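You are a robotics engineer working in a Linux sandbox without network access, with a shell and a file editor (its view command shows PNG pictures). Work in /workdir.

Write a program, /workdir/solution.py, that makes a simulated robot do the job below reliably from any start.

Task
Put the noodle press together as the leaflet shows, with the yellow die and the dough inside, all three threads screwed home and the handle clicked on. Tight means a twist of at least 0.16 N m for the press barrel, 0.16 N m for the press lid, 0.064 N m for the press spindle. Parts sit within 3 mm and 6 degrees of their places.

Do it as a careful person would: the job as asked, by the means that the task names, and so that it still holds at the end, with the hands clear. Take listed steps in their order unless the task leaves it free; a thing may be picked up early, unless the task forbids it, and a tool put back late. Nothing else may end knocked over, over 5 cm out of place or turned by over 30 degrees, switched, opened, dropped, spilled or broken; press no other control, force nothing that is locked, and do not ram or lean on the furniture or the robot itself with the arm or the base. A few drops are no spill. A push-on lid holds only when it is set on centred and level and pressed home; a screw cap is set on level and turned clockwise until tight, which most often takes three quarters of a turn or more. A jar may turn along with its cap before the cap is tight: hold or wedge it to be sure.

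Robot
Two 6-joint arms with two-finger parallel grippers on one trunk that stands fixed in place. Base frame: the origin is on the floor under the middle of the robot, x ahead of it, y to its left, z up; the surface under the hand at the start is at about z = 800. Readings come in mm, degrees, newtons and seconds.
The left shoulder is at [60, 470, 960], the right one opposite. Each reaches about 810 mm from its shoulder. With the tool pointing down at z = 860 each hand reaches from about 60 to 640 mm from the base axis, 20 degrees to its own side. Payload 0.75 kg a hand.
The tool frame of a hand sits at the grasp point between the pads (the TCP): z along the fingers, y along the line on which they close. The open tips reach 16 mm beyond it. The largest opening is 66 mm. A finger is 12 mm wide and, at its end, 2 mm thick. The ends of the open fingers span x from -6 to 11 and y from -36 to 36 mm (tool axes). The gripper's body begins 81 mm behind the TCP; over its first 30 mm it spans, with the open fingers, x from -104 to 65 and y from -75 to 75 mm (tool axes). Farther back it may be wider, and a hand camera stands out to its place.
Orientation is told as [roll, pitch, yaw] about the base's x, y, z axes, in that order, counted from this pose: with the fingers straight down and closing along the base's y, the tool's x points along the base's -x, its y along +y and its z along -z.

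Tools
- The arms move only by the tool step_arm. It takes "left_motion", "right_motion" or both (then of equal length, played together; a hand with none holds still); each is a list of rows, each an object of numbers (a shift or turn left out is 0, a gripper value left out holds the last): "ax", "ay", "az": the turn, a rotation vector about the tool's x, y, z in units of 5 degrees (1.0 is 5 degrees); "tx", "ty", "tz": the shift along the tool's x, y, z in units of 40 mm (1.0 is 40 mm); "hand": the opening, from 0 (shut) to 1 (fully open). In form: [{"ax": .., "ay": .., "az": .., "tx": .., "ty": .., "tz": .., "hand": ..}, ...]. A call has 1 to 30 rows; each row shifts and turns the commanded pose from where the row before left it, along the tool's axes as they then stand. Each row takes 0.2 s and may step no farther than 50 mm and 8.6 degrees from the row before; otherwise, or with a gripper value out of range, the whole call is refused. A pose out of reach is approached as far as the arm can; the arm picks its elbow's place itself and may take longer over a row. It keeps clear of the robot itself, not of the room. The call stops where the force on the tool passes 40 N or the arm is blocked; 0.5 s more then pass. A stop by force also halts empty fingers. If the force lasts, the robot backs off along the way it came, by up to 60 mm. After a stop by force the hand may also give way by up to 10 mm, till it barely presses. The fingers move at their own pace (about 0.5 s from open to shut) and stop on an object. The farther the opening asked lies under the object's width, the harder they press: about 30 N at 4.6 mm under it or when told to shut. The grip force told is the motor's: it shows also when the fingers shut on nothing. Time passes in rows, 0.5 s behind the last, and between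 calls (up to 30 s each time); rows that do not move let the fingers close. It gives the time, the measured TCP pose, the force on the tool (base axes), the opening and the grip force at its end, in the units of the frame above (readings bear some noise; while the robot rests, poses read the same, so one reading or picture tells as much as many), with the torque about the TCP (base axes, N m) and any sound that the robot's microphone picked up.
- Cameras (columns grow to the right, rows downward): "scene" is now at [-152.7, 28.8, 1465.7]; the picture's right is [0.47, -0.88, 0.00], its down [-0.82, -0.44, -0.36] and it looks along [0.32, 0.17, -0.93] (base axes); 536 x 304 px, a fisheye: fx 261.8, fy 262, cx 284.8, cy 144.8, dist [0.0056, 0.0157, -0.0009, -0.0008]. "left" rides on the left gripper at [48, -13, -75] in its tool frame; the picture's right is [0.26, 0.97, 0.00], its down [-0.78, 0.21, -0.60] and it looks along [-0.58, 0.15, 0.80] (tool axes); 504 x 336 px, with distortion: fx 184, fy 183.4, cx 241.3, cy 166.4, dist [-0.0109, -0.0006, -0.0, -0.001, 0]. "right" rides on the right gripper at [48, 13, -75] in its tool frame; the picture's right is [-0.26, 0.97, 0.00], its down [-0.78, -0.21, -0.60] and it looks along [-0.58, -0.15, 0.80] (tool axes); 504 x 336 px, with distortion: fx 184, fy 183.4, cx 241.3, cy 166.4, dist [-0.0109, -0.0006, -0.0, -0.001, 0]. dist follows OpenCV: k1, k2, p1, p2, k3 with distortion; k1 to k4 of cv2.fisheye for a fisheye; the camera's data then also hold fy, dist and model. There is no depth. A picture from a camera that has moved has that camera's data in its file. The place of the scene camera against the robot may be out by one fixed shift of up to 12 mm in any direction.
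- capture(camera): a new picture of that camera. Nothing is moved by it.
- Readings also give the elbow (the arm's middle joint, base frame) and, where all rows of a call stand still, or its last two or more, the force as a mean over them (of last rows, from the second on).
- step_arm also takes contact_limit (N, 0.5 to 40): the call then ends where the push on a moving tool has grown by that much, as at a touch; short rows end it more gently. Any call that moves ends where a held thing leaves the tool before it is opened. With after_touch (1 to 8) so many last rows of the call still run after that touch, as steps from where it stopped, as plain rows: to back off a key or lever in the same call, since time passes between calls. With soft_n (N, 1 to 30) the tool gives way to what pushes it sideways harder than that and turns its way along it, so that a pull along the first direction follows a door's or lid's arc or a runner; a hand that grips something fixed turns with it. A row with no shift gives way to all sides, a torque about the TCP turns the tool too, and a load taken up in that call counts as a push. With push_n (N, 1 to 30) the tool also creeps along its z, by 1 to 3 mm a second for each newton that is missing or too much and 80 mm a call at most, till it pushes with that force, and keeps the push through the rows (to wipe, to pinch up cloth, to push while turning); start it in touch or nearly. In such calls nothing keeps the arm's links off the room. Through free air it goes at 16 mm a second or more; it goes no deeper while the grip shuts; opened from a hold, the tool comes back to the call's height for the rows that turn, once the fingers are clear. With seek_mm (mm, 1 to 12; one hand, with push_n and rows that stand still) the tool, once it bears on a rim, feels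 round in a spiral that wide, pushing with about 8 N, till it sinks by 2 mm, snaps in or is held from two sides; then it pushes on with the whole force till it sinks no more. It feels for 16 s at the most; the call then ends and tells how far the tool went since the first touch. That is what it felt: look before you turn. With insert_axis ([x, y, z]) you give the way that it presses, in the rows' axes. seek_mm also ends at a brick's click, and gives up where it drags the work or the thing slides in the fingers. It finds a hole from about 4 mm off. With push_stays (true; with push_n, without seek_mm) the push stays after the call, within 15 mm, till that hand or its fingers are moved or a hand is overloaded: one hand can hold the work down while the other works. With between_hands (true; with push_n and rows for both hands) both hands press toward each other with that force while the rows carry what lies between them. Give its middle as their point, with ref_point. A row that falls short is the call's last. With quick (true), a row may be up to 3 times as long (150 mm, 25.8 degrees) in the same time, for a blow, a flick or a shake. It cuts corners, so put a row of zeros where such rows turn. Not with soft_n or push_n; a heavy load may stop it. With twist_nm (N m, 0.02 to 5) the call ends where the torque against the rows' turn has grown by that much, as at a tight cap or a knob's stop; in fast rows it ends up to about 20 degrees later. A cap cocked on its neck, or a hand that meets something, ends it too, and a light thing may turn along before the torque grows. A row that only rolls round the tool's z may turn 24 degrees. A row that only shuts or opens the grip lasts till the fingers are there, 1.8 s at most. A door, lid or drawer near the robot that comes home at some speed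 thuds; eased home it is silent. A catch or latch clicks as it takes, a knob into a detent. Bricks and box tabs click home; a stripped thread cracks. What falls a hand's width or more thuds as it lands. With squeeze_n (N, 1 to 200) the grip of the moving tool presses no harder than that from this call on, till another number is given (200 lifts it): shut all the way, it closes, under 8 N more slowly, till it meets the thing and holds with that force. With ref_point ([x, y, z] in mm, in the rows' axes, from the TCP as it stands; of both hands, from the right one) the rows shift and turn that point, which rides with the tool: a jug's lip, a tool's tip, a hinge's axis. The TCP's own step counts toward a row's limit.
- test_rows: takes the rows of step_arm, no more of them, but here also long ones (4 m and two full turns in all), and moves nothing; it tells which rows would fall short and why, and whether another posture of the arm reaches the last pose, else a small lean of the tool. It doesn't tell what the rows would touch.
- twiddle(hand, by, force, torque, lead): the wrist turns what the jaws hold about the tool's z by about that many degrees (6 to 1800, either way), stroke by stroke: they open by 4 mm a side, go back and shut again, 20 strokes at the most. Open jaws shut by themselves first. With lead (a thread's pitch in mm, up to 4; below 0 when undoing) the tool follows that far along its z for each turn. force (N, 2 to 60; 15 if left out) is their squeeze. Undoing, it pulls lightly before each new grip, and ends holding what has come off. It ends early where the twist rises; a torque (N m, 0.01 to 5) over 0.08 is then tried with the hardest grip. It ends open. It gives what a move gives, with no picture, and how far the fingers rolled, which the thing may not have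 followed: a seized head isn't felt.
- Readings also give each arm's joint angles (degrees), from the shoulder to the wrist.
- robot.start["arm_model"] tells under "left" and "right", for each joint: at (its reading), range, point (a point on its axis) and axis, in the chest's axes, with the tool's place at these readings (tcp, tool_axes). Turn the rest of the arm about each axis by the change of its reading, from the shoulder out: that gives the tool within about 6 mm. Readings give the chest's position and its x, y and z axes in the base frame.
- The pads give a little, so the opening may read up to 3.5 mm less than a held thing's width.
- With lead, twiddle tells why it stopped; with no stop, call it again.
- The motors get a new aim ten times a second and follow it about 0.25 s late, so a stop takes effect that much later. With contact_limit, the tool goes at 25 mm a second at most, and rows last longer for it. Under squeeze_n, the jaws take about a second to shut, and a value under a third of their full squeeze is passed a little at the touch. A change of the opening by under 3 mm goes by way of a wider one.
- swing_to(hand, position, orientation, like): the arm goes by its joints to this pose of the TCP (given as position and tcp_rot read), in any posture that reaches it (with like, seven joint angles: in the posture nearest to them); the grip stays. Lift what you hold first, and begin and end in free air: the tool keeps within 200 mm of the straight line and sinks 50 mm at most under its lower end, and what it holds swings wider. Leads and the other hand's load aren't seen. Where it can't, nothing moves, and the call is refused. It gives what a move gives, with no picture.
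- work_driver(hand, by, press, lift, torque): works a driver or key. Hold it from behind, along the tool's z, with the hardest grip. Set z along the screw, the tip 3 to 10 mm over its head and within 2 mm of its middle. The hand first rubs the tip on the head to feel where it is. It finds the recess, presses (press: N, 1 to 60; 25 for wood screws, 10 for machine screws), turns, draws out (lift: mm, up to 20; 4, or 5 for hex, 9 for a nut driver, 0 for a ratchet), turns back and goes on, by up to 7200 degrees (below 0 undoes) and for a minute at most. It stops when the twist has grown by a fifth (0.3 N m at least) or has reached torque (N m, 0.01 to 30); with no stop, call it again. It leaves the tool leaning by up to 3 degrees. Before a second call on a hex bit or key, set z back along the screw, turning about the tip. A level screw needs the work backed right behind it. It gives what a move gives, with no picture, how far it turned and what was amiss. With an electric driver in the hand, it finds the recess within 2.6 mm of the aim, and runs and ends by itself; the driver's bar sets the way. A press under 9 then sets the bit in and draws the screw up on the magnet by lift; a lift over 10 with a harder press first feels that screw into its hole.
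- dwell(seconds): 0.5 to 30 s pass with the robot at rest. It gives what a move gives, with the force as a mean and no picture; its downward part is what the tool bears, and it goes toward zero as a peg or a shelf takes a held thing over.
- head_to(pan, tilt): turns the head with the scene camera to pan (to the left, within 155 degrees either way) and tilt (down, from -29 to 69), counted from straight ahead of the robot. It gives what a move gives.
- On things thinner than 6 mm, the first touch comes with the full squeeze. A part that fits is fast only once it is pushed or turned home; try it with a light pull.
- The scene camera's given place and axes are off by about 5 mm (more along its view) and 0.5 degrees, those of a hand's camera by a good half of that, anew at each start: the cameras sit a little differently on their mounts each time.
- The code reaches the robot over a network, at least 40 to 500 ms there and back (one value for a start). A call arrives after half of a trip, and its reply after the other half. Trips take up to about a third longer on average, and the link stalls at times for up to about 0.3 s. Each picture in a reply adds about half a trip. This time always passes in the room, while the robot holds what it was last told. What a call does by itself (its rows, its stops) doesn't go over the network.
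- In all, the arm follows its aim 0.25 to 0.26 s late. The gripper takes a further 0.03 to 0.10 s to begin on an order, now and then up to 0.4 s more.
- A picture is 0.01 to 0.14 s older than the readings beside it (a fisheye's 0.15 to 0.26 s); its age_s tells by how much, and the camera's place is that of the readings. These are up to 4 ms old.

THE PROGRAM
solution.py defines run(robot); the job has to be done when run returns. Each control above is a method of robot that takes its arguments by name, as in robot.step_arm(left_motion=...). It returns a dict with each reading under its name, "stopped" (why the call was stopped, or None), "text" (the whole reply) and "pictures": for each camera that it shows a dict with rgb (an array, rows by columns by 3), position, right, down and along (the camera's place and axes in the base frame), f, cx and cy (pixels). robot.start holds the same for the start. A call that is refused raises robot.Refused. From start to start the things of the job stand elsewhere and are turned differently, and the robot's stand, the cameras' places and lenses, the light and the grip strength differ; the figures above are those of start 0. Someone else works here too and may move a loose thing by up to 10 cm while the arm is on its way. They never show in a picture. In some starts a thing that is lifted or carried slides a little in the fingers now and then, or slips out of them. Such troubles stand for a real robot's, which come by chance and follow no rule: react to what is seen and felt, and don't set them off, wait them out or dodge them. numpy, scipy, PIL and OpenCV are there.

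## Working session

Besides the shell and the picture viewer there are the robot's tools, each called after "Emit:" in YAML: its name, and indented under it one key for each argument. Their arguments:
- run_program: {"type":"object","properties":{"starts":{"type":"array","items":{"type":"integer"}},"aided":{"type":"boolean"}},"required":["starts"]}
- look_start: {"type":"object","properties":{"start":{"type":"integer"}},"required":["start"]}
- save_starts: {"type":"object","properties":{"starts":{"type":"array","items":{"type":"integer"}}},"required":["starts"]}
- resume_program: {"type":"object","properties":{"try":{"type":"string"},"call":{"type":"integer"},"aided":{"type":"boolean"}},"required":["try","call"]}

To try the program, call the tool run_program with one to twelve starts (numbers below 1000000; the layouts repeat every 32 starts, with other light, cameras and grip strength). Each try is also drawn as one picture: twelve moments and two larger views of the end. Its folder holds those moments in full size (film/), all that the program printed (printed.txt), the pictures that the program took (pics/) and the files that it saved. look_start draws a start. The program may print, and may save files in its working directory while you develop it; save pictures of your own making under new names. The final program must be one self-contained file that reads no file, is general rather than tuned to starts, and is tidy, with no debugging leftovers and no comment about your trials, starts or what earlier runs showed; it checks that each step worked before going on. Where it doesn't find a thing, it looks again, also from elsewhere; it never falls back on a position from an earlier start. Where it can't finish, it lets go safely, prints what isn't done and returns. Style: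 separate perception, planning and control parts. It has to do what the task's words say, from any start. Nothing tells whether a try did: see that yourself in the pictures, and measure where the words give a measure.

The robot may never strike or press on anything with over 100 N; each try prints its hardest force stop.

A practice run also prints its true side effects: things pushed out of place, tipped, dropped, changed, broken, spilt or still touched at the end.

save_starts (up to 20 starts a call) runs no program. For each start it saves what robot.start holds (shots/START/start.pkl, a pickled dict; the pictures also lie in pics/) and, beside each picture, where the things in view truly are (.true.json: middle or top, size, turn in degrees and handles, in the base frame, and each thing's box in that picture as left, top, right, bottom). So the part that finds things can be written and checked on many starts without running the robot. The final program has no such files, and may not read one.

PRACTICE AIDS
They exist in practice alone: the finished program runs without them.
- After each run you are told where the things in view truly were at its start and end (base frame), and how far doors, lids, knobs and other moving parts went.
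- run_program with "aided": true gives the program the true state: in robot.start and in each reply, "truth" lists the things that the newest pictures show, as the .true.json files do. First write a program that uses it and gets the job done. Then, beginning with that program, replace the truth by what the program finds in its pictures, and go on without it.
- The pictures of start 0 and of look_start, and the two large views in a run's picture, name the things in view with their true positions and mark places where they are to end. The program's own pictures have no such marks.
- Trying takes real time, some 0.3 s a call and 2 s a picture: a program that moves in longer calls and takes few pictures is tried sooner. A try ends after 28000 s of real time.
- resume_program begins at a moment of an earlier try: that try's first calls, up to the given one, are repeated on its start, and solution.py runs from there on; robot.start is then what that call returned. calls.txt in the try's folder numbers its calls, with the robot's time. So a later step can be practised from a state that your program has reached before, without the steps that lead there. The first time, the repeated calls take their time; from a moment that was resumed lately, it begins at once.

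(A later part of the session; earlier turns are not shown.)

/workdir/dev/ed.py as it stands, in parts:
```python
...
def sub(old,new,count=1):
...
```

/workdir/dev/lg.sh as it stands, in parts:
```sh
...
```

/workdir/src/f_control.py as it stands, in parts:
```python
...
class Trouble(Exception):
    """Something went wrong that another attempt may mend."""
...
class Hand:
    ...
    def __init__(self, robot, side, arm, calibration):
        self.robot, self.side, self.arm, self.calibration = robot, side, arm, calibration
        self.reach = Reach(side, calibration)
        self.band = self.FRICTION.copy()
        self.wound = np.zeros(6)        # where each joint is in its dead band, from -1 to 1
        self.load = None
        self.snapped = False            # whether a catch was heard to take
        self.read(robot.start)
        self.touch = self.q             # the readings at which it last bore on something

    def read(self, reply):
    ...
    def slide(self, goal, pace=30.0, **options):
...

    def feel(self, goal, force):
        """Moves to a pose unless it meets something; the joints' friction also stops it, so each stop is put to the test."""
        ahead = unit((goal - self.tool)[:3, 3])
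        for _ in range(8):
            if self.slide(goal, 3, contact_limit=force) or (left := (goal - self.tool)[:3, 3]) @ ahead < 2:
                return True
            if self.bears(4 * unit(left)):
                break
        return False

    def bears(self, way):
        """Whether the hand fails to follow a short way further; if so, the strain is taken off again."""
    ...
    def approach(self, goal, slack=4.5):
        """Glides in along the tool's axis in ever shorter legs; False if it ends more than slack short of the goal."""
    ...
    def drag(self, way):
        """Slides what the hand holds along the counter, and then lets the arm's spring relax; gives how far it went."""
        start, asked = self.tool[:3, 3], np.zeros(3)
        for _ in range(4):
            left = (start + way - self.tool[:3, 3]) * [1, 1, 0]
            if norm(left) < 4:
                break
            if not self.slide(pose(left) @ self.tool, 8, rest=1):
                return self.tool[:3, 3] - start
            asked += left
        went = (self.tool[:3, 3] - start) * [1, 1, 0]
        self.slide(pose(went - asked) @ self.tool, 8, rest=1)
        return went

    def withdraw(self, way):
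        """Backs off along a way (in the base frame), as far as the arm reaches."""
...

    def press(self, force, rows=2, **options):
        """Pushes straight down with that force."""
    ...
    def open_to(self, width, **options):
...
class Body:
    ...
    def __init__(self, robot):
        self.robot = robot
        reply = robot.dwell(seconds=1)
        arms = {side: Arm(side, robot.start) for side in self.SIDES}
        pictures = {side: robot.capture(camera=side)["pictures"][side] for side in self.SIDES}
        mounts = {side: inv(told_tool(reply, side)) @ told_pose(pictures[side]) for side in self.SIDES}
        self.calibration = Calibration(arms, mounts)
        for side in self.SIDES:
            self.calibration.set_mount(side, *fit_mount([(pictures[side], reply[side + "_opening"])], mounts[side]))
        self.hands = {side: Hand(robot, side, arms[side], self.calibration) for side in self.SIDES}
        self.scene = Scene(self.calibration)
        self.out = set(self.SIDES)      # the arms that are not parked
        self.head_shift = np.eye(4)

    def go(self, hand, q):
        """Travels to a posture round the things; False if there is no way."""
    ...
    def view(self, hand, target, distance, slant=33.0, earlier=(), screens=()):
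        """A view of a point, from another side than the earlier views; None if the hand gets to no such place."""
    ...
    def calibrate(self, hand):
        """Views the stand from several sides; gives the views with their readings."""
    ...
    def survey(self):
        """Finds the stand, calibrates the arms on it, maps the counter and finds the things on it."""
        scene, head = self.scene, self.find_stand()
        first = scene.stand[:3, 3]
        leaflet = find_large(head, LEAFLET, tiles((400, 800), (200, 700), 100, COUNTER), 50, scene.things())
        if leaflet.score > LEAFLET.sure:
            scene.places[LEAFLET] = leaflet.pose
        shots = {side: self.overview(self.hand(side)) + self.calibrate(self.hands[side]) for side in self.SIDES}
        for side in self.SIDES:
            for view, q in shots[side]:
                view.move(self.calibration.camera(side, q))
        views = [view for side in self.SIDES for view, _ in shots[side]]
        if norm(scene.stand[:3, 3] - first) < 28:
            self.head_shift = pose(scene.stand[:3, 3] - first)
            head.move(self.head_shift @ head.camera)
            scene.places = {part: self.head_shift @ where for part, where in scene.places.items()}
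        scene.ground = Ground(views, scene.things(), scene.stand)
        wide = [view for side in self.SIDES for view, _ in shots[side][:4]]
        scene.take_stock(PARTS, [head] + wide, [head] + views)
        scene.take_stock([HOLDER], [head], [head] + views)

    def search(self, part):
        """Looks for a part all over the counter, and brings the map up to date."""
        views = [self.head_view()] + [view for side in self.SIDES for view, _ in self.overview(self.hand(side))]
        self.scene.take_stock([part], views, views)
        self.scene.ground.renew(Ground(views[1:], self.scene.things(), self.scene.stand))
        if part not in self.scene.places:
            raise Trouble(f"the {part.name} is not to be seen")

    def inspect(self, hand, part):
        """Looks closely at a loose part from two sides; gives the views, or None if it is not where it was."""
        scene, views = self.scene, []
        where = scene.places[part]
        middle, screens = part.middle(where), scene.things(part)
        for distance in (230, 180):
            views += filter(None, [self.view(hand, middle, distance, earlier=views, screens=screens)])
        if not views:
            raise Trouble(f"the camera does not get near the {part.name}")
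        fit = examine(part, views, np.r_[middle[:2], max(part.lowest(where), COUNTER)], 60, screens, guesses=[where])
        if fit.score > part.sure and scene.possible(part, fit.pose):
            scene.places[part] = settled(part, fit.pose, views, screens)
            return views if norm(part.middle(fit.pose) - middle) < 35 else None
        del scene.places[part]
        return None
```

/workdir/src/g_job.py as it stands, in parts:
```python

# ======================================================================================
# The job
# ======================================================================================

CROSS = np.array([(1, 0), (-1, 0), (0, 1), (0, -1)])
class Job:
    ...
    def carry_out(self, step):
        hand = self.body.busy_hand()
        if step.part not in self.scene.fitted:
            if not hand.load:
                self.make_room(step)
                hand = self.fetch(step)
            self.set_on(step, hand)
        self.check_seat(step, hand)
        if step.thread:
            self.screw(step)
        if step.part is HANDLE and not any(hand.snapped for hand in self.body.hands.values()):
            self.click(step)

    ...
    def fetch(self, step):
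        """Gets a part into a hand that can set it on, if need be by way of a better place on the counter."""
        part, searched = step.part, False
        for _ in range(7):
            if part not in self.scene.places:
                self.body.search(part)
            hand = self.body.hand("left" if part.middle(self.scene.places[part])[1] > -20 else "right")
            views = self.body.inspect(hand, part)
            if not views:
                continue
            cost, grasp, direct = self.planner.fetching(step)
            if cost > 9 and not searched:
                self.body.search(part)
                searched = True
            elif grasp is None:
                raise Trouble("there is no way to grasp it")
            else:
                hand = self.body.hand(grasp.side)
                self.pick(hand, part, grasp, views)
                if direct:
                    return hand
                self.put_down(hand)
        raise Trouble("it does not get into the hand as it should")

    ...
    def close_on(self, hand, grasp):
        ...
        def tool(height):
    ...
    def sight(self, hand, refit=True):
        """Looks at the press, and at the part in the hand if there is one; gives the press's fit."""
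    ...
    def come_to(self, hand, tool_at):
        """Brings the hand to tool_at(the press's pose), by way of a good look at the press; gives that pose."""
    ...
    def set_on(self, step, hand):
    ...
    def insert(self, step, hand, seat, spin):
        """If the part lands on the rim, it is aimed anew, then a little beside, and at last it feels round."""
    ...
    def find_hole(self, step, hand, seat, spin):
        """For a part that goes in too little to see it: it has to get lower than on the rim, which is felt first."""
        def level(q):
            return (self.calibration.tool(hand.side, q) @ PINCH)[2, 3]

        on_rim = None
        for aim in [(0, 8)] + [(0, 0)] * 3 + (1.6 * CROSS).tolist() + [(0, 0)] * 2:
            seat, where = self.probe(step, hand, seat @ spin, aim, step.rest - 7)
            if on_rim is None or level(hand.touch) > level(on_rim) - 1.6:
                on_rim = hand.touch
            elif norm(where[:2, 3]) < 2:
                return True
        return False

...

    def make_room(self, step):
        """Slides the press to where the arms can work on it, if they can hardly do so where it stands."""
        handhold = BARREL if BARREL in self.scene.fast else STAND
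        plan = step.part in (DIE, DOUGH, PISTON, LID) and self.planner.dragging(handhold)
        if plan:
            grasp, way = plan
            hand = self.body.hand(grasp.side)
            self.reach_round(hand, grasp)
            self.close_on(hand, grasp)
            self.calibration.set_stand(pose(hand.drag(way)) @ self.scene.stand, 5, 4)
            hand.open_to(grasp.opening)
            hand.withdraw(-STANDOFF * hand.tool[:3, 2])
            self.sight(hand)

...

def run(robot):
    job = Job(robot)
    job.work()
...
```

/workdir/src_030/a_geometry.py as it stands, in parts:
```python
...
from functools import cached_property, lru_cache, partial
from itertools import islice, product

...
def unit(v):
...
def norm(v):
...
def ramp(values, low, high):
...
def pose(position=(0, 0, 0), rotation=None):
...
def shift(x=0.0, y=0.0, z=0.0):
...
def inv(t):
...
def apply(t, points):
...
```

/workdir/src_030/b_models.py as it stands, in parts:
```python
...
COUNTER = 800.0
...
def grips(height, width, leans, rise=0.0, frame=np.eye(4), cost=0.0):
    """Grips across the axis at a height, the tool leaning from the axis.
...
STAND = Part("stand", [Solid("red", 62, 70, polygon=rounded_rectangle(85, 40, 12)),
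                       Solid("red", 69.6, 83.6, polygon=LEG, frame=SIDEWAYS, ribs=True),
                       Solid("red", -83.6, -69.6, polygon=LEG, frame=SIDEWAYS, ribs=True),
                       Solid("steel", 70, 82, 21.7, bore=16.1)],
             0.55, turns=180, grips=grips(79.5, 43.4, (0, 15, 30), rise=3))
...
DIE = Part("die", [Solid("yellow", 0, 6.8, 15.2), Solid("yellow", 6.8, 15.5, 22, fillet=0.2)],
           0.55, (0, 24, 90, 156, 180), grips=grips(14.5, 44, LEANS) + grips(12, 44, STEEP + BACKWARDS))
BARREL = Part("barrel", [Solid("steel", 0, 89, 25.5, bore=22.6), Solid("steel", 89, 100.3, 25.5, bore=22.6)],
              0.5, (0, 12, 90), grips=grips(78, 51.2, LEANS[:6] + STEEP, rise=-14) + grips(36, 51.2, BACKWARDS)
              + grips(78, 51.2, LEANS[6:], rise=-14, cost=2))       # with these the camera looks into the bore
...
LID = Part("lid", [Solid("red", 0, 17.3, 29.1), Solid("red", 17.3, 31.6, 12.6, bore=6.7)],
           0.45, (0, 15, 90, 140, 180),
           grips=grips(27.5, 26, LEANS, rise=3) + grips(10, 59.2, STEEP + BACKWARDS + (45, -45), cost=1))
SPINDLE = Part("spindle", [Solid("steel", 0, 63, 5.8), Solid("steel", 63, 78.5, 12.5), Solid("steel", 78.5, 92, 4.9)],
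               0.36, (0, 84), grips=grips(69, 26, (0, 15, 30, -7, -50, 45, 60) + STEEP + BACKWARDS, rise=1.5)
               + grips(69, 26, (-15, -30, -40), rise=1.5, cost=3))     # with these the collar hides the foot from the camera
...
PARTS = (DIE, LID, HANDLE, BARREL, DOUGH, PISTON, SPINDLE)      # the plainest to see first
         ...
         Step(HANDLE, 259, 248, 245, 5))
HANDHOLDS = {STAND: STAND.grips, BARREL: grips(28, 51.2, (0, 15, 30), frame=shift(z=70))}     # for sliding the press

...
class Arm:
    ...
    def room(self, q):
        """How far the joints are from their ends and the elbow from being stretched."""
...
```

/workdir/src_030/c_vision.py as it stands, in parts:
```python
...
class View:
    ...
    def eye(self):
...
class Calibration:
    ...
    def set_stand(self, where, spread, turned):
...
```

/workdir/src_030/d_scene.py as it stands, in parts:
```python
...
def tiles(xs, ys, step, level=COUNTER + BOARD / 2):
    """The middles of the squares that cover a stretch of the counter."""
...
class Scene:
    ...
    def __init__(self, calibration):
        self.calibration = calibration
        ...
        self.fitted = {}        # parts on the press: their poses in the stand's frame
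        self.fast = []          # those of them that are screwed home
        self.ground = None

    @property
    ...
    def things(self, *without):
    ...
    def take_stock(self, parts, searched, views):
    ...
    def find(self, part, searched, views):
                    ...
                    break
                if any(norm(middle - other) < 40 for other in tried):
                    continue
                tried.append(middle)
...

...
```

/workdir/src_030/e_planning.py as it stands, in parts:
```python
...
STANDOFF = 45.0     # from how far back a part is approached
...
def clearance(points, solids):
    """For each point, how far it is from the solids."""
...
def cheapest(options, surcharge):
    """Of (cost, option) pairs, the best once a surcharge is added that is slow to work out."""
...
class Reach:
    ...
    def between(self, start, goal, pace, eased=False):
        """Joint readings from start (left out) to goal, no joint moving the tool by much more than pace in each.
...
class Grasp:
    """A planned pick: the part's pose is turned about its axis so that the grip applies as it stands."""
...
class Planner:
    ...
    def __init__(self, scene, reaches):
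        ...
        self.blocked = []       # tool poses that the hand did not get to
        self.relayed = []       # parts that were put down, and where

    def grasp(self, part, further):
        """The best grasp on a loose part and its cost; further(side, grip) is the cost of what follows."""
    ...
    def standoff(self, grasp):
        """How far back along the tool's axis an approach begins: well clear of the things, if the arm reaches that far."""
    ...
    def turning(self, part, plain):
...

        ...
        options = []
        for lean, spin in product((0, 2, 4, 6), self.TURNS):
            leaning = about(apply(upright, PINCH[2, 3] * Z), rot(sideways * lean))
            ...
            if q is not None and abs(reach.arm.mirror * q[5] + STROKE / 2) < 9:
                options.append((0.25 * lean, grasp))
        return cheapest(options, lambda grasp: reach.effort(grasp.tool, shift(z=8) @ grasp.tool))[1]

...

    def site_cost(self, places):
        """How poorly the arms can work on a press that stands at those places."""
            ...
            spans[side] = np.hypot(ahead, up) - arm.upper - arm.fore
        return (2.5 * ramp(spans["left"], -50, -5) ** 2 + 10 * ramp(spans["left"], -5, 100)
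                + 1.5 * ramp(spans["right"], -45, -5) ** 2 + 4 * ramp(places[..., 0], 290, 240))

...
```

```bash
cd /workdir; cat src/c_vision.py | sed -n '/^def search(/,/^class Calibration/p' | head -170
```

```text
def search(view, part, centres, reach, screens=()):
    """Tries the part's postures at all places within reach of the centres; gives fits, the best first."""
    distance = np.median([norm(centre - view.eye) for centre in centres])
    scale = min(1.0, distance / view.focal[0] / 2.4)
    clear = 1 - view.covered(view.screens + list(screens))

    def shrunk(image):
        small = cv2.resize(image, None, fx=scale, fy=scale, interpolation=cv2.INTER_AREA)
        return cv2.copyMakeBorder(small, *[BORDER] * 4, cv2.BORDER_CONSTANT, value=0)

    def small(uv):
        return np.round((uv + 0.5) * scale - 0.5 + BORDER).astype(int)

    lab = cv2.resize(view.lab, None, fx=scale, fy=scale, interpolation=cv2.INTER_AREA)
    grain = cv2.copyMakeBorder(edge_directions(lab, 2.0), *[BORDER] * 4, cv2.BORDER_CONSTANT, value=0)
    maps = [grain @ np.float32(direction) * shrunk(clear) for direction in COMPASS]
    maps = np.array(maps + [shrunk(view.colours[solid.colour] * clear) for solid in part.solids])
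    found = []
    for centre in centres:
        corners = small(view.project(centre + reach * np.array([X + Y, X - Y, Y - X, -X - Y]) + Z * part.height / 3))
        low, high = np.maximum(corners.min(0), BORDER), np.minimum(corners.max(0), np.array(maps.shape[:0:-1]) - BORDER)
        if (high - low).min() < 2 or maps[12:, low[1] - 6:high[1] + 6, low[0] - 6:high[0] + 6].max((1, 2)).min() < 0.4:
            continue
        windows = np.lib.stride_tricks.sliding_window_view(maps, tuple(high - low)[::-1], axis=(1, 2))
        limit = np.array(windows.shape[2:0:-1]) - 1
        for posture in part.postures:
            where = pose(centre) @ posture
            line = outline(view, part.solids, where, pixels=2 / scale, whole=True)
            middle = view.project(part.middle(where))
            on, inner = (np.clip(small(uv) - small(middle) + low, 0, limit)
                         for uv in (line.uv, line.uv - line.normals * 1.3 / scale))
            bins = np.round(np.arctan2(line.normals[:, 1], line.normals[:, 0]) * 12 / np.pi).astype(int) % 12
            edges = np.tensordot(np.float32(line.weights / line.weights.sum()), windows[bins, on[:, 1], on[:, 0]], 1)
            votes = edges * windows[12 + line.inside[::2].clip(0), inner[::2, 1], inner[::2, 0]].mean(0)
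            peak = np.array(np.unravel_index(votes.argmax(), votes.shape)[::-1]) + low
            place = view.on_level(middle + (peak - small(middle)) / scale, part.middle(where)[2])
            found.append(Fit(pose(place - part.middle(where)) @ where, votes.max() * likelihood(where)))
    return sorted(found, key=lambda fit: -fit.score)


def distinct(part, fits, count, per_place):
    """The first fits that differ from each other, with no more than per_place at one place."""
    kept = []
    for fit in fits:
        near = [other for other in kept if norm(part.middle(other.pose) - part.middle(fit.pose)) < 22]
        if len(near) < per_place and all(angle_between(other.pose[:3, 2], fit.pose[:3, 2]) > 14 for other in near):
            kept.append(fit)
            if len(kept) == count:
                break
    return kept


def examine(part, views, centre, reach, screens=(), slack=1.5, guesses=()):
    """The best fit of the part near a place, in any posture, as judged by all the views."""
    found = [fit.pose for view in views[-2:] for fit in distinct(part, search(view, part, [centre], reach, screens), 4, 3)]
    fits = [refine(views, part.solids, where, (10, 10, 10, 12, 12, 12), (5, 3, 2, 1.5, 1, 0.8), screens, slack, strict=True)
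            for where in found + list(guesses)]
    return max(fits, key=lambda fit: fit.merit * likelihood(fit.pose), default=Fit(pose(centre)))


def witnesses(part, where, views, screens, count=3):
    """The views that show a part best and from different sides, the best last."""
    middle, points = part.middle(where), apply(where, part.skin[::len(part.skin) // 20 + 1])
    costs = {view: abs(norm(view.eye - middle) - 220) / 150 + 6 * (1 - share)
             for view in views if (share := view.shows(points, screens).mean()) > 0.6}
    chosen = []
    while costs and len(chosen) < count:
        best = min(costs, key=costs.get)
        chosen.insert(0, best)
        costs = {view: cost + 2 * ramp(angle_between(view.eye - middle, best.eye - middle), 30, 0)
                 for view, cost in costs.items() if view is not best}
    return chosen


def thread_on_top(views, barrel, screens=()):
    """Above zero if the barrel's upper end shows the rings of the thread and its lower end the lengthwise knurl."""
    angles = np.arange(40) * np.pi / 20
    ring = np.column_stack([np.cos(angles), np.sin(angles)]) * BARREL.solids[0].radius
    vote = 0.0
    for view, (sign, heights) in product(views, ((1, range(87, 97)), (-1, range(4, 14)))):
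        points = apply(barrel, [(x, y, z) for x, y in ring for z in heights])
        outward = unit(np.repeat(ring, len(heights), 0)) @ barrel[:3, :2].T
        seen = view.shows(points, screens) & ((outward * unit(view.eye - points)).sum(1) > 0.5)
        if seen.sum() > 20:
            uv = view.project(points[seen])
            along = unit(view.project(points[seen] + 0.1 * barrel[:3, 2]) - uv)
            vote += sign * (sample(view.grain, uv) * doubled(along)).sum(1).mean()
    return vote


def fit_mount(shots, nominal):
    """How the camera sits on its mount, from (picture, opening) pairs: the step and its information."""
    prior = np.diag(1 / np.square(Calibration.ARM_SPREAD[8:]))
    views = [(View(picture, nominal), opening) for picture, opening in shots]
    points = np.vstack([np.linspace(a, b, count) for a, b, count in FINGER_EDGES])
    tangents = np.vstack([np.tile(unit(np.subtract(b, a)), (count, 1)) for a, b, count in FINGER_EDGES])
    step = np.zeros(6)
    for sigma in (6, 6, 5, 4, 4, 3, 3, 2, 2, 1.5, 1, 1, 0.8):
        information, pull = np.zeros((6, 6)), np.zeros(6)
        for view, opening in views:
            for side in ([1, 1, 1], [1, -1, 1]):
                edge = (points + Y * opening / 2) * side
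                moved = []
                for change in np.vstack([0.01 * np.eye(6), np.zeros(6)]):
                    view.camera = nudge(nominal, step + change)
                    moved.append(view.project(edge))
                uv = moved.pop()
                normals = unit((view.project(edge + 0.1 * tangents * side) - uv)[:, ::-1] * [1, -1])
                error, faith = find_edges(view, uv, normals, sigma)
                jacobian = ((np.array(moved) - uv) * normals).sum(2).T / 0.01
                weight = (faith / (1.5 * sigma)) ** 2
                information += jacobian.T @ (jacobian * weight[:, None])
                pull += jacobian.T @ (weight * error)
        step = step + np.linalg.solve(information + prior, pull - prior @ step)
    return step, information


def search_stand(view, solids, guess, reach):
    """Slides the stand's outline over the picture's red patches, up to reach pixels from the guess."""
    red = blur(ramp(view.lab[..., 1], 12, 22), 1.5)
    steps = np.arange(-reach, reach + 1, 2)
    slides = np.stack(np.meshgrid(steps, steps), -1).reshape(-1, 2)
    middle = apply(guess, 70 * Z)
    colours = np.array([solid.colour == "red" for solid in solids] + [False], float)
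    best = (-1.0, guess)
    for twist in (0, -4, 4):
        for nearer in (0, -0.06, 0.06):
            trial = pose((view.eye - middle) * nearer) @ guess @ turn(Z, twist)
            line = outline(view, solids, trial, pixels=6)
            sign = colours[line.inside] - colours[line.outside]
            if np.count_nonzero(sign) < 10:
                continue
            uv, normals = line.uv[sign != 0, None] + slides, line.normals[sign != 0, None]
            votes = ((sample(red, uv - 2 * normals) - sample(red, uv + 2 * normals)) * sign[sign != 0, None]).mean(0)
            if votes.max() > best[0]:
                towards = view.rays(view.project(middle) + slides[votes.argmax()])
                about_eye = pose(view.eye, swing(middle - view.eye, towards)) @ pose(-view.eye)
                best = (votes.max(), about_eye @ trial)
    return best[1]


class Calibration:
```

```bash
cd /workdir; for r in runs/028_* runs/030_*; do b=$(basename $r); dev/lg.sh $b 200 | grep 'dragging now' | grep -v stay | sed "s/^/$b /" | cut -c1-120; done; dev/lg.sh 030_start23 230 | sed -n '/dragging now.*by/,/examine/p' | grep -v 'route\|contact: 6' | head -40
```

```text
028_start14 dragging now 9.07 by [-72.5 52.5 0] 1.79 left w43.4 lean15 tool-tilt15 hd-37 
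028_start22 dragging now 5.74 by [-57.5 57.5 0] 0.12 left w51.2 lean15 tool-tilt15 hd-43 
028_start25 dragging now 8.61 by [-42.5 47.5 0] 3.82 left w43.4 lean15 tool-tilt15 hd-63 cpu2.3
028_start25 dragging now 3.95 by [-37.5 27.5 0] 1.25 left w51.2 lean0 tool-tilt0 hd0 cpu3.9
028_start5 dragging now 4.49 by [-32.5 42.5 0] 1.55 left w43.4 lean0 tool-tilt0 hd0 
030_start19 dragging now 5.29 by [-32.5 22.5 0] 2.08 left w43.4 lean15 tool-tilt15 hd-38 cpu5.8
030_start23 dragging now 4.95 by [-32.5 27.5 0] 1.47 left w43.4 lean15 tool-tilt15 hd-38 cpu5.4
030_start23 dragging now 3.02 by [-17.5 37.5 0] 0.62 left w51.2 lean0 tool-tilt0 hd0 
030_start23 dragging now 2.69 by [-32.5 7.5 0] 0.64 left w51.2 lean0 tool-tilt0 hd0 
030_start23 dragging now 2.28 by [-27.5 7.5 0] 0.63 left w51.2 lean0 tool-tilt0 hd0 
030_start24 dragging now 4.06 by [-62.5 -2.5 0] 0.24 left w43.4 lean0 tool-tilt0 hd0 cpu14.1
030_start28 dragging now 2.83 by [-47.5 -7.5 0] 1.06 left w43.4 lean0 tool-tilt0 hd0 cpu6.9
030_start28 dragging now 1.79 by [2.5 52.5 0] 0.01 left w51.2 lean0 tool-tilt0 hd0 
030_start5 dragging now 4.55 by [-32.5 42.5 0] 1.56 left w43.4 lean0 tool-tilt0 hd0 
dragging now 4.95 by [-32.5 27.5 0] 1.47 left w43.4 lean15 tool-tilt15 hd-38 cpu5.4
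@21 find_press s0.87 sh0.70 d[-0.2 -0.2 0.5 0.4 0.1 -0.1] at[420 60.5] y-7.5 T[421 56 841] t0 y-8 z0 
approach True [0 0.5 0 0.1 -0.1 -0] 
 #58 156.1 step {L: 2} [378.6 88 889.2] [-1.7 -13.4 -35.2] F [-0.6 1 -0.6] T [-0.04 -0.09 -0.01] o 0 21.1 STOP2: the held thing left the tool
@22 find_press s0.83 sh0.72 d[23.3 -9.9 0.3 -1.4 -1.7 4.9] at[379.6 91.2] y-7.5 T[405 73 841] t0 y-4 z0 cpu0.8
observe REJECTED 
@24 examine die r60 s0.63 [424.1 210.2 811.3] t17 T[433 202 808] t0 y-171 z0 cpu2.2
dragging now 3.02 by [-17.5 37.5 0] 0.62 left w51.2 lean0 tool-tilt0 hd0 
@49 find_press s0.78 sh0.86 d[0.5 0.8 -1 0 0.3 0.1] at[403.9 77.5] y-3.3 T[405 74 841] t0 y-4 z0 
@50 find_press s0.78 sh0.80 d[-0.4 0.1 -0.4 0 0.1 0.1] at[404.5 77.9] y-3.3 T[405 74 841] t0 y-4 z0 
approach True [0.4 -0.3 0.1 -0.1 0.3 -0.1] 
@51 find_large stand s0.22 [408.2 108.7 800] y-4 cpu1.3
find_press s0.50 sh0.86 d[19.5 -16.4 -0.2 0.1 3.7 -3.3] at[394.9 124.1] y-3.3 T[420 102 841] t0 y-7 z0 cpu1.9
sight UNSEEN cpu2
@53 examine dough r60 s0.84 [480.5 407.9 834] t1 T[482 403 835] t0 y110 z10 cpu1.2
dragging now 2.69 by [-32.5 7.5 0] 0.64 left w51.2 lean0 tool-tilt0 hd0 
@61 find_press s0.77 sh0.95 d[0.4 -0.6 -0.6 0.2 0.1 0.1] at[419.5 107.6] y-7.1 T[420 102 841] t0 y-7 z0 
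@62 find_press s0.76 sh0.80 d[-0.6 0.3 -0.3 0.2 0.1 0.2] at[419.8 106.8] y-7 T[420 102 841] t0 y-7 z0 
approach True [0.2 -1 0.3 0.1 0.1 0.3] 
@63 find_large stand s0.09 [440.3 20.6 800.6] y74 cpu0.8
find_press s0.23 sh0.75 d[-4.4 -9.2 -6.2 -2.8 3 2.9] at[394.1 122.2] y-7 T[418 104 841] t0 y-5 z0 cpu1.4
sight UNSEEN cpu1.4
@65 examine piston r60 s0.71 [456.8 344.3 823.7] t1 T[458 339 822] t0 y93 z10 cpu1.3
dragging now 2.28 by [-27.5 7.5 0] 0.63 left w51.2 lean0 tool-tilt0 hd0 
@73 find_press s0.78 sh0.88 d[0.1 -0.5 -1 0 0.2 0.1] at[414.3 107.6] y-5.5 T[418 104 841] t0 y-5 z0 
@74 find_press s0.79 sh0.80 d[0 0.8 -0.5 0 0.1 0.1] at[414.5 107.1] y-5.4 T[418 104 841] t0 y-5 z0 
bears False z910.9 
approach True [0.7 -1.4 -1.4 0.1 0 0.2] 
@75 find_press s0.75 sh0.71 d[4.7 -1.9 -0.2 0 0.1 3.2] at[392.7 123] y-5.3 T[401 117 841] t0 y-2 z0 
@77 examine lid r60 s0.89 [505.7 -213.6 825] t2 T[502 -219 825] t0 y154 z10 cpu1.3
```

```bash
cd /workdir; grep -n "dragging\|def _d\|drag" dev/trace.py | cut -c1-260; sed -n '/^def ramp/,/^def /p' src/a_geometry.py; sed -n '/^def box/,/^def /p' src/a_geometry.py
```

```text
78:wrapm(Planner,'dragging',lambda r,s,g:None if s.site_cost(s.scene.stand[:3,3])<1 else f"now {s.site_cost(s.scene.stand[:3,3]):.2f} "+('stay' if r is None else f"by {r[1]} {s.site_cost(s.scene.stand[:3,3]+r[1]):.2f} {G(r[0])}"))
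def ramp(values, low, high):
    return np.clip((values - low) / (high - low), 0, 1)


def rot(vector):
def box(x0, x1, y0, y1, z0, z1):
    return Hull([(x, y, z) for x in (x0, x1) for y in (y0, y1) for z in (z0, z1)])


def placed(solids, t):
```

```bash
cd /workdir; dev/lg.sh 030_start23 230 >/dev/null; grep -n "" runs/030_start23/log.txt | sed -n '/dragging now 3.02/,/examine dough/p' | grep '#' | tail -12 | cut -c1-200; echo; grep -n "" runs/030_start23/log.txt | sed -n '/dragging now 2.69/,/examine piston/p' | grep '#' | tail -14| cut -c1-200; echo;  grep -n "" runs/030_start23/log.txt | sed -n '/dragging now 4.95/,/examine die/p' | grep '#' | tail -14| cut -c1-200
```

```text
298:  #195 408.2 step {'left_mo': 7} [375.5, 96.3, 908.3] [-3.6, -0.5, -34.9] F [7.1, -14.3, -0.1] T [0.49, 0.16, -0.1] o 37.2 26.7  
299:  #196 409.6 step {'left_mo': 4} [374.4, 99.1, 908.5] [-3.7, -0.5, -36.1] F [3.3, -16.4, 0.4] T [0.31, 0.21, -0.07] o 37.2 26.4  
300:  #197 410.9 step {'left_mo': 3} [374.9, 105.3, 908.3] [-3.6, 0.0, -38.5] F [-6.3, -10.3, -0.6] T [0.4, -0.62, -0.27] o 36.9 26.1  
301:  #198 412.2 step {'left_mo': 3} [394.2, 118.6, 908.3] [-3.7, -0.1, -36.7] F [-9.9, -2.2, 0.4] T [0.25, -0.35, -0.18] o 36.9 26.4  
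302:  #199 414.0 step {'left_mo': 6} [392.4, 118.0, 908.5] [-3.3, 0.0, -34.4] F [1.6, -2.7, 0.3] T [-0.33, 0.09, -0.23] o 36.3 25.2  
303:  #200 415.1 step {'left_mo': 1} [393.6, 118.2, 908.1] [-3.0, -0.1, -32.5] F [3.2, -3.4, -0.1] T [0.05, 0.07, 0.02] o 66.0 0.0  
304:  #201 416.5 step {'left_mo': 4} [393.5, 117.8, 952.5] [-3.0, 0.3, -32.7] F [0.4, -0.4, -2.7] T [-0.06, -0.03, 0.01] o 66.0 0.2  
305:  #202 capture left 51
310:  #203 426.1 step {'left_mo': 29} [432.8, 385.8, 969.1] [8.0, -9.4, 1.6] F [3.9, -1.7, 0.4] T [-0.02, 0.06, 0.02] o 66.0 0.1  
311:  #204 capture left 52
312:  #205 432.2 step {'left_mo': 22} [455.0, 459.8, 914.1] [27.7, 39.8, 153.3] F [-0.9, 0.1, 2.2] T [0.03, 0.0, -0.05] o 66.0 0.1  
313:  #206 capture left 53

380:  #242 504.4 step {'left_mo': 2, 'contact': 6} [417.7, 99.9, 910.2] [-3.2, -0.6, -36.5] F [0.9, -0.1, 1.9] T [0.05, 0.13, 0.03] o 65.7 0.0  
382:  #243 505.9 step {'left_mo': 1} [417.9, 100.7, 910.1] [-3.1, -0.6, -36.5] F [-1.4, 1.5, 6.5] T [0.13, 0.06, -0.04] o 50.8 27.3  
383:  #244 507.8 step {'left_mo': 6} [396.3, 115.6, 909.2] [-2.7, -1.0, -34.9] F [9.1, -2.3, 0.0] T [-0.28, 0.46, -0.04] o 39.4 26.8  
384:  #245 509.1 step {'left_mo': 3} [394.4, 117.2, 909.0] [-2.7, -0.8, -33.7] F [13.6, -1.4, -0.7] T [-0.33, 0.77, -0.07] o 39.4 26.1  
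385:  #246 510.3 step {'left_mo': 3} [393.3, 116.7, 909.3] [-2.3, -0.8, -32.2] F [9.1, 4.8, -3.3] T [-0.45, 0.81, 0.0] o 39.4 26.6  
386:  #247 511.6 step {'left_mo': 3} [392.2, 115.9, 909.8] [-1.8, -0.5, -31.0] F [5.5, 12.2, 0.8] T [-0.65, 0.26, 0.08] o 39.4 26.9  
387:  #248 513.8 step {'left_mo': 8} [393.2, 118.9, 909.1] [-2.6, 0.4, -33.5] F [-12.9, 13.1, 4.1] T [-0.35, -0.81, 0.38] o 38.8 25.1  
388:  #249 514.9 step {'left_mo': 1} [395.7, 114.6, 909.1] [-3.0, -0.5, -35.8] F [-3.8, 3.5, -0.9] T [-0.09, -0.04, 0.01] o 65.7 0.1  
389:  #250 516.3 step {'left_mo': 4} [394.9, 114.2, 951.8] [-2.9, -0.3, -36.4] F [0.1, -0.4, -2.2] T [-0.06, -0.06, -0.01] o 65.7 0.1  
390:  #251 capture left 63
395:  #252 524.6 step {'left_mo': 25} [403.0, 325.9, 954.2] [7.7, -9.4, -7.3] F [-2.6, 1.8, -1.4] T [-0.04, -0.06, -0.01] o 65.7 0.0  
396:  #253 capture left 64
397:  #254 530.7 step {'left_mo': 22} [443.3, 400.7, 903.0] [27.8, 39.7, 144.7] F [0.5, 0.5, 1.5] T [-0.03, 0.04, -0.07] o 65.7 0.2  
398:  #255 capture left 65

79:  #52 147.1 step {'left_mo': 6, 'contact': 6} [417.5, 56.5, 902.8] [-2.7, -15.4, -36.2] F [-3.0, 3.1, 0.0] T [0.09, 0.07, -0.05] o 61.1 0.1  
80:  #53 148.4 step {'left_mo': 3, 'contact': 6} [419.2, 56.7, 896.8] [-2.7, -15.4, -36.2] F [-0.3, -0.2, 1.6] T [0.05, 0.07, -0.01] o 61.1 0.1  
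81:  #54 149.5 step {'left_mo': 2, 'contact': 6} [419.6, 57.1, 892.9] [-2.6, -15.4, -36.2] F [1.4, -0.2, 1.2] T [0.04, 0.08, 0.02] o 61.1 0.1  
83:  #55 150.6 step {'left_mo': 1} [419.4, 57.0, 892.7] [-2.6, -15.4, -36.1] F [-0.8, 2.0, 3.9] T [-0.18, 0.21, -0.1] o 44.6 26.6  
84:  #56 152.7 step {'left_mo': 7} [394.1, 84.4, 892.5] [-2.0, -16.0, -36.5] F [10.4, -9.9, -2.1] T [-0.07, -0.01, -0.16] o 44.0 25.0  
85:  #57 154.2 step {'left_mo': 2} [386.1, 89.2, 891.2] [-2.1, -15.3, -34.8] F [4.2, -2.4, -1.6] T [0.01, -0.01, 0.07] o 39.1 26.0  
86:  #58 156.1 step {'left_mo': 2} [378.6, 88.0, 889.2] [-1.7, -13.4, -35.2] F [-0.6, 1.0, -0.6] T [-0.04, -0.09, -0.01] o 0.0 21.1 stopped in row 2 (left hand): the held thing left the tool; the comm
87:  #59 157.3 step {'left_mo': 1} [378.6, 88.2, 890.0] [-1.5, -13.5, -35.5] F [-0.9, 0.4, 0.0] T [0.08, 0.05, 0.05] o 61.1 0.1  
88:  #60 158.8 step {'left_mo': 4} [369.5, 93.8, 928.6] [-1.6, -13.2, -35.6] F [1.4, -0.9, -1.7] T [-0.04, -0.07, -0.02] o 61.1 0.0  
89:  #61 capture left 22
92:  #62 163.6 step {'left_mo': 6} [386.4, 203.1, 941.9] [7.9, -10.9, -25.7] F [3.7, -3.2, 0.0] T [-0.1, -0.03, -0.03] o 61.1 0.0  
93:  #63 capture left 23
94:  #64 170.4 step {'left_mo': 22} [438.7, 266.9, 884.0] [24.8, 39.6, 126.1] F [1.3, 0.5, 1.4] T [-0.02, 0.05, -0.09] o 61.1 0.1  
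95:  #65 capture left 24
```

```bash
cd /workdir/dev; OMP_NUM_THREADS=1 python3 sh.py 030_start23 21 50 51 62 63 75 raw; echo ok
```

```text
ok
```

View /workdir/dev/m.png

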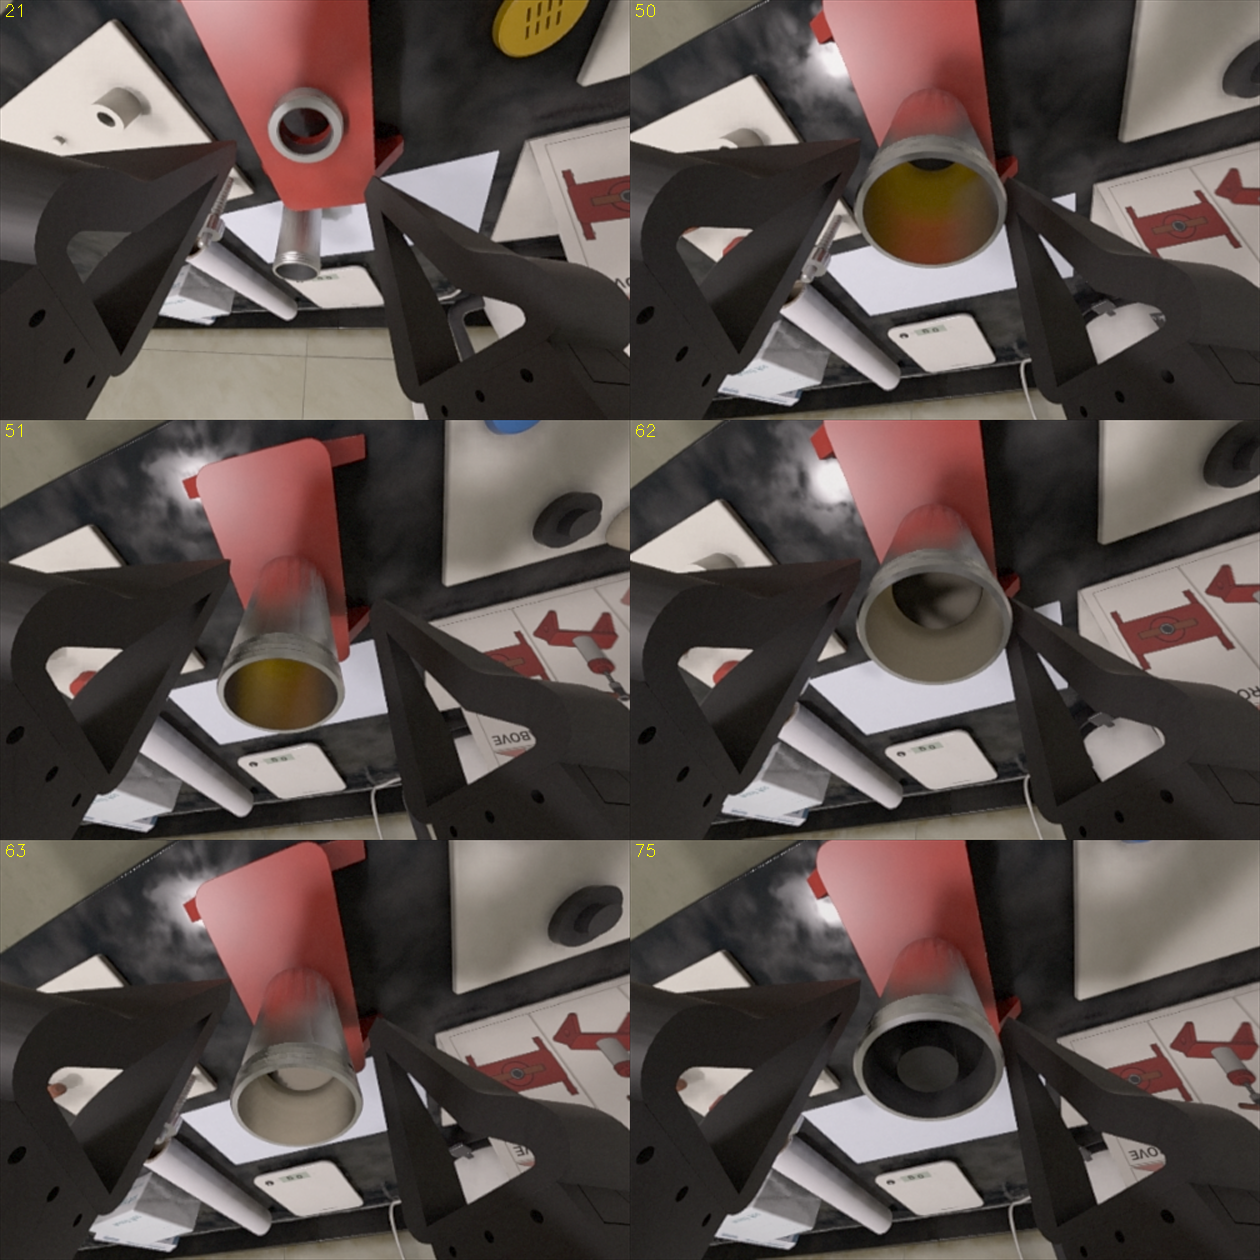

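```bash
cd /workdir; cat > /tmp/e1.py <<'E'
import sys; sys.path.insert(0,'/workdir/dev')
from ed import *
# 1 spindle hole
sub("elif norm(where[:2, 3]) < 2:\n                return True","elif norm(where[:2, 3]) < 4.5:\n                return True")
sub("""            if self.slide(goal, 3, contact_limit=force) or (left := (goal - self.tool)[:3, 3]) @ ahead < 2:
                return True
            if self.bears(4 * unit(left)):""","""            free, self.touch = self.slide(goal, 3, contact_limit=force), self.q
            if free or (left := (goal - self.tool)[:3, 3]) @ ahead < 2:
                return True
            if self.bears(4 * unit(left)):""")
sub("self.touch = self.q             # the readings at which it last bore on something","self.touch = self.q             # the readings at which it last felt farthest ahead")
# drag
sub("""        start, asked = self.tool[:3, 3], np.zeros(3)
        for _ in range(4):""","""        start, asked, width = self.tool[:3, 3], np.zeros(3), self.opening
        for _ in range(4):""")
sub("""            if not self.slide(pose(left) @ self.tool, 8, rest=1):
                return self.tool[:3, 3] - start""","""            if not self.slide(pose(left) @ self.tool, 8, rest=1) or self.opening < width - 3:
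                return self.tool[:3, 3] - start""")
sub("BARREL: grips(28, 51.2, (0, 15, 30), frame=shift(z=70))}     # for sliding the press","BARREL: grips(28, 51.2, (0, 15, 30, 45, 60), frame=shift(z=70))}      # for sliding the press")
between("    def site_cost(self, places):","\n\n# ======================================================================================\n# Control",'''XX''') if 0 else None
src=open('/workdir/src/e_planning.py').read()
i=src.index("        return (2.5 * ramp(spans[\"left\"], -50, -5) ** 2")
src=src[:i]+'''        return (2.5 * ramp(spans["left"], -50, -5) ** 2 + 4 * ramp(spans["left"], -3, 12) + 10 * ramp(spans["left"], -5, 100)
                + 1.5 * ramp(spans["right"], -45, -5) ** 2 + 4 * ramp(places[..., 0], 290, 240))

    def hemming(self, part, ways):
        """How much more the stand, slid by each of the ways, would hinder taking a loose part up."""
        points = apply(self.scene.places[part], part.skin[::4]) - np.vstack([0 * Z, ways])[:, None]
        points = np.abs(apply(inv(self.scene.stand), points)[..., :2])
        beside, under = (np.linalg.norm((points - half).clip(0), axis=2).min(1) for half in ((85, 72), (50, 40)))
        costs = 1.5 * ramp(beside, 45, 15) + 2.5 * ramp(beside, 15, 0) + 15 * ramp(under, 15, 0)
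        return (costs[1:] - costs[0]).clip(-np.inf if part in self.stuck else 0)

    def dragging(self, handhold, sides, gain):
        """A grasp on the press and a free way to slide it that is worth that gain, or None.

        The fingers should close along the way: a round thing that is pulled across them slips out.
        """
        stand, ground, others = self.scene.stand, self.scene.ground, self.scene.others(*self.scene.fitted)
        ways = np.array(tiles((-180, 100), (-100, 220), 5, 0))
        costs = self.site_cost(stand[:3, 3] + ways) - self.site_cost(stand[:3, 3]) + np.linalg.norm(ways, axis=1) / 200
        costs += sum(self.hemming(part, ways) for part in PARTS if part in self.scene.places)
        ways, costs = ways[costs < -gain], costs[costs < -gain]
        feet = STAND.skin[STAND.skin[:, 2] < 1]
        overhang = 22.0 * (np.abs(feet[:, 1]) > 40)
        feet, skin = apply(stand, feet), apply(stand, STAND.skin[::2])
        shares = np.linspace(0, 1, 9)
        rooms = ground.room(feet + shares[:, None, None, None] * ways[:, None], overhang).min(2)
        free = (rooms >= np.minimum(rooms[0], 6)).all(0)
        costs += ramp(ground.room(feet + ways[:, None]).min(1), 8, -16)

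        def crowding(grasp, way, things):
            return 0.3 * self.reaches[grasp.side].crowding(pose(way) @ grasp.tool, grasp.opening, things, lambda points: COUNTER)

        holds = []
        for side, spin, grip in product(sides if free.any() else (), self.TURNS, HANDHOLDS[handhold]):
            grasp = Grasp(side, stand @ spin, grip)
            effort = self.reaches[side].effort(grasp.tool, grasp.tool @ shift(z=-STANDOFF))
            if np.isfinite(effort):
                holds.append((0.3 * (grip.cost + effort) + crowding(grasp, 0 * Z, self.scene.things()), grasp))

        @lru_cache(maxsize=None)
        def best_grasp(index):
            way = ways[index]
            gaps = [clearance(skin + share * way, others).min() for share in shares]
            if min(gaps) < min(gaps[0], 8):
                return np.inf, None
            return cheapest([(cost + 2 * (1 - (unit(way) @ grasp.tool[:3, 1]) ** 2), grasp) for cost, grasp in holds],
                            lambda grasp: crowding(grasp, 1.2 * way, others))

        cost, index = cheapest(list(zip(costs[free], np.flatnonzero(free))), lambda index: best_grasp(index)[0])
        return (best_grasp(index)[1], ways[index]) if cost < 1 - gain else None
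'''
open('/workdir/src/e_planning.py','w').write(src)
sub("""        self.relayed = []       # parts that were put down, and where
""","""        self.relayed = []       # parts that were put down, and where
        self.stuck = set()      # parts that the fingers did not get at
""")
sub("product((0, 2, 4, 6), self.TURNS):","product(range(0, 14, 2), self.TURNS):")
sub("options.append((0.25 * lean, grasp))","options.append((0.25 * lean + max(lean - 6, 0), grasp))")
sub("""            elif grasp is None:
                raise Trouble("there is no way to grasp it")""","""            elif grasp is None:
                self.planner.stuck.add(part)
                raise Trouble("there is no way to grasp it")""")
sub("""                hand = self.fetch(step)
            self.set_on(step, hand)""","""                hand = self.fetch(step)
                if step.part in (DIE, LID, SPINDLE):        # the last chance before a thread; the part may have been in the way
                    self.make_room(step, gain=4)
            self.set_on(step, self.body.hand(hand.side))""")
between("    def make_room(self, step):","def run(robot):",'''    def make_room(self, step, gain=1.5):
        """Slides the press with a free hand to where the arms work clearly better on it, or off a part that it covers."""
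        handhold = BARREL if BARREL in self.scene.fast else STAND
        sides = [side for side, hand in self.body.hands.items() if not hand.load]
        for _ in range(2):
            if step.part is BARREL or not (plan := self.planner.dragging(handhold, sides, gain)):
                break
            grasp, way = plan
            hand = self.body.hand(grasp.side)
            self.reach_round(hand, grasp)
            self.close_on(hand, grasp)
            self.calibration.set_stand(pose(hand.drag(way)) @ self.scene.stand, 5, 4)
            hand.open_to(grasp.opening)
            hand.withdraw(-STANDOFF * hand.tool[:3, 2])
            if not self.sight(hand).score:
                self.body.calibrate(hand)

    def reach_round(self, hand, grasp):
        """Brings the open fingers round a part of the press."""
        on_stand = inv(self.scene.stand) @ grasp.where

        def poised(press):
            grasp.where = press @ on_stand
            return grasp.tool @ shift(z=-self.planner.standoff(grasp))

        hand.open_to(grasp.opening)
        grasp.where = self.come_to(hand, poised) @ on_stand
        if not hand.approach(grasp.tool):
            raise Trouble("the fingers met something on the way to it")


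''')
# searching
sub("""        scene.take_stock(PARTS, [head] + wide, [head] + views)
""","""        self.look_for(PARTS, [head] + wide, [head] + views)
""")
sub("""        self.scene.take_stock([part], views, views)
        self.scene.ground.renew""","""        self.look_for([part], views, views)
        self.scene.ground.renew""")
sub("""    def search(self, part):
""","""    def sweep(self):
        \"\"\"Slanting views from nearer by, all along the counter; each sweep takes them from other places.\"\"\"
        views, (aside, slant) = [], next(self.sweeps)
        for side, ys in (("right", (-330, -110)), ("left", (110, 330, 530))):
            hand = self.hand(side)
            for y, ahead in product(ys, (80, 260)):
                target = np.array([self.scene.ground.edge + ahead, y + aside, COUNTER + 40])
                views += filter(None, [self.view(hand, target, 290, slant, views[-1:])])
        return views

    def look_for(self, parts, searched, views):
        \"\"\"Finds the parts in the views, and those that they do not show in a sweep.\"\"\"
        self.scene.take_stock(parts, searched, views)
        if missing := [part for part in parts if part not in self.scene.places]:
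            nearer = self.sweep()
            self.scene.take_stock(missing, nearer, views + nearer)

    def search(self, part):
""")
sub("""        self.head_shift = np.eye(4)
""","""        self.head_shift = np.eye(4)
        self.sweeps = cycle([(0, 35), (-100, 25), (60, 42)])
""")
sub("""        del scene.places[part]
        return None""","""        del scene.places[part]
        scene.misses.append((part, middle))
        return None""")
sub("""        self.fast = []          # those of them that are screwed home
""","""        self.fast = []          # those of them that are screwed home
        self.misses = []        # parts that a close look did not find, and where
""")
sub("""                if any(norm(middle - other) < 40 for other in tried):
                    continue""","""                missed = sum(other is part and norm((middle - place)[:2]) < 30 for other, place in self.misses)
                if missed > 1 or any(norm(middle - other) < 40 for other in tried):
                    continue""")
E
python3 /tmp/e1.py; grep -n "^from itertools" src/*.py; sed -i 's/^from itertools import islice, product/from itertools import cycle, islice, product/' src/a_geometry.py; sed -i "s/wrapm(Planner,'dragging',lambda r,s,g:None if s.site_cost(s.scene.stand\[:3,3\])<1 else/wrapm(Planner,'dragging',lambda r,s,g,sd,gn:None if s.site_cost(s.scene.stand[:3,3])<1 and r is None else/" dev/trace.py; sed -i "s/{G(r\[0\])}\"))$/{G(r[0])} across{abs(np.cross(unit(r[1]),r[0].tool[:3,1])[2]):.2f}\"))/" dev/trace.py; grep -n "dragging" dev/trace.py | cut -c1-400; python3 dev/build.py; cat dev/ed.py; sed -n '/def make_room/,/^def run/p' src/g_job.py | tail -8
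```

```text
src/a_geometry.py:9:from itertools import islice, product
78:wrapm(Planner,'dragging',lambda r,s,g,sd,gn:None if s.site_cost(s.scene.stand[:3,3])<1 and r is None else f"now {s.site_cost(s.scene.stand[:3,3]):.2f} "+('stay' if r is None else f"by {r[1]} {s.site_cost(s.scene.stand[:3,3]+r[1]):.2f} {G(r[0])} across{abs(np.cross(unit(r[1]),r[0].tool[:3,1])[2]):.2f}"))
2580 lines
import glob
def sub(old,new,count=1):
    hits=[f for f in glob.glob('/workdir/src/*.py')+['/workdir/dev/trace.py'] if old in open(f).read()]
    assert len(hits)==1,(hits,old)
    s=open(hits[0]).read(); assert s.count(old)==count,(s.count(old),old)
    open(hits[0],'w').write(s.replace(old,new))
def between(a,b,new):
    hits=[f for f in glob.glob('/workdir/src/*.py') if a in open(f).read()]
    assert len(hits)==1,(hits,a)
    s=open(hits[0]).read(); assert s.count(a)==1,a; i=s.index(a); j=s.index(b,i) if b else len(s)
    open(hits[0],'w').write(s[:i]+new+s[j:])

        hand.open_to(grasp.opening)
        grasp.where = self.come_to(hand, poised) @ on_stand
        if not hand.approach(grasp.tool):
            raise Trouble("the fingers met something on the way to it")


def run(robot):
```

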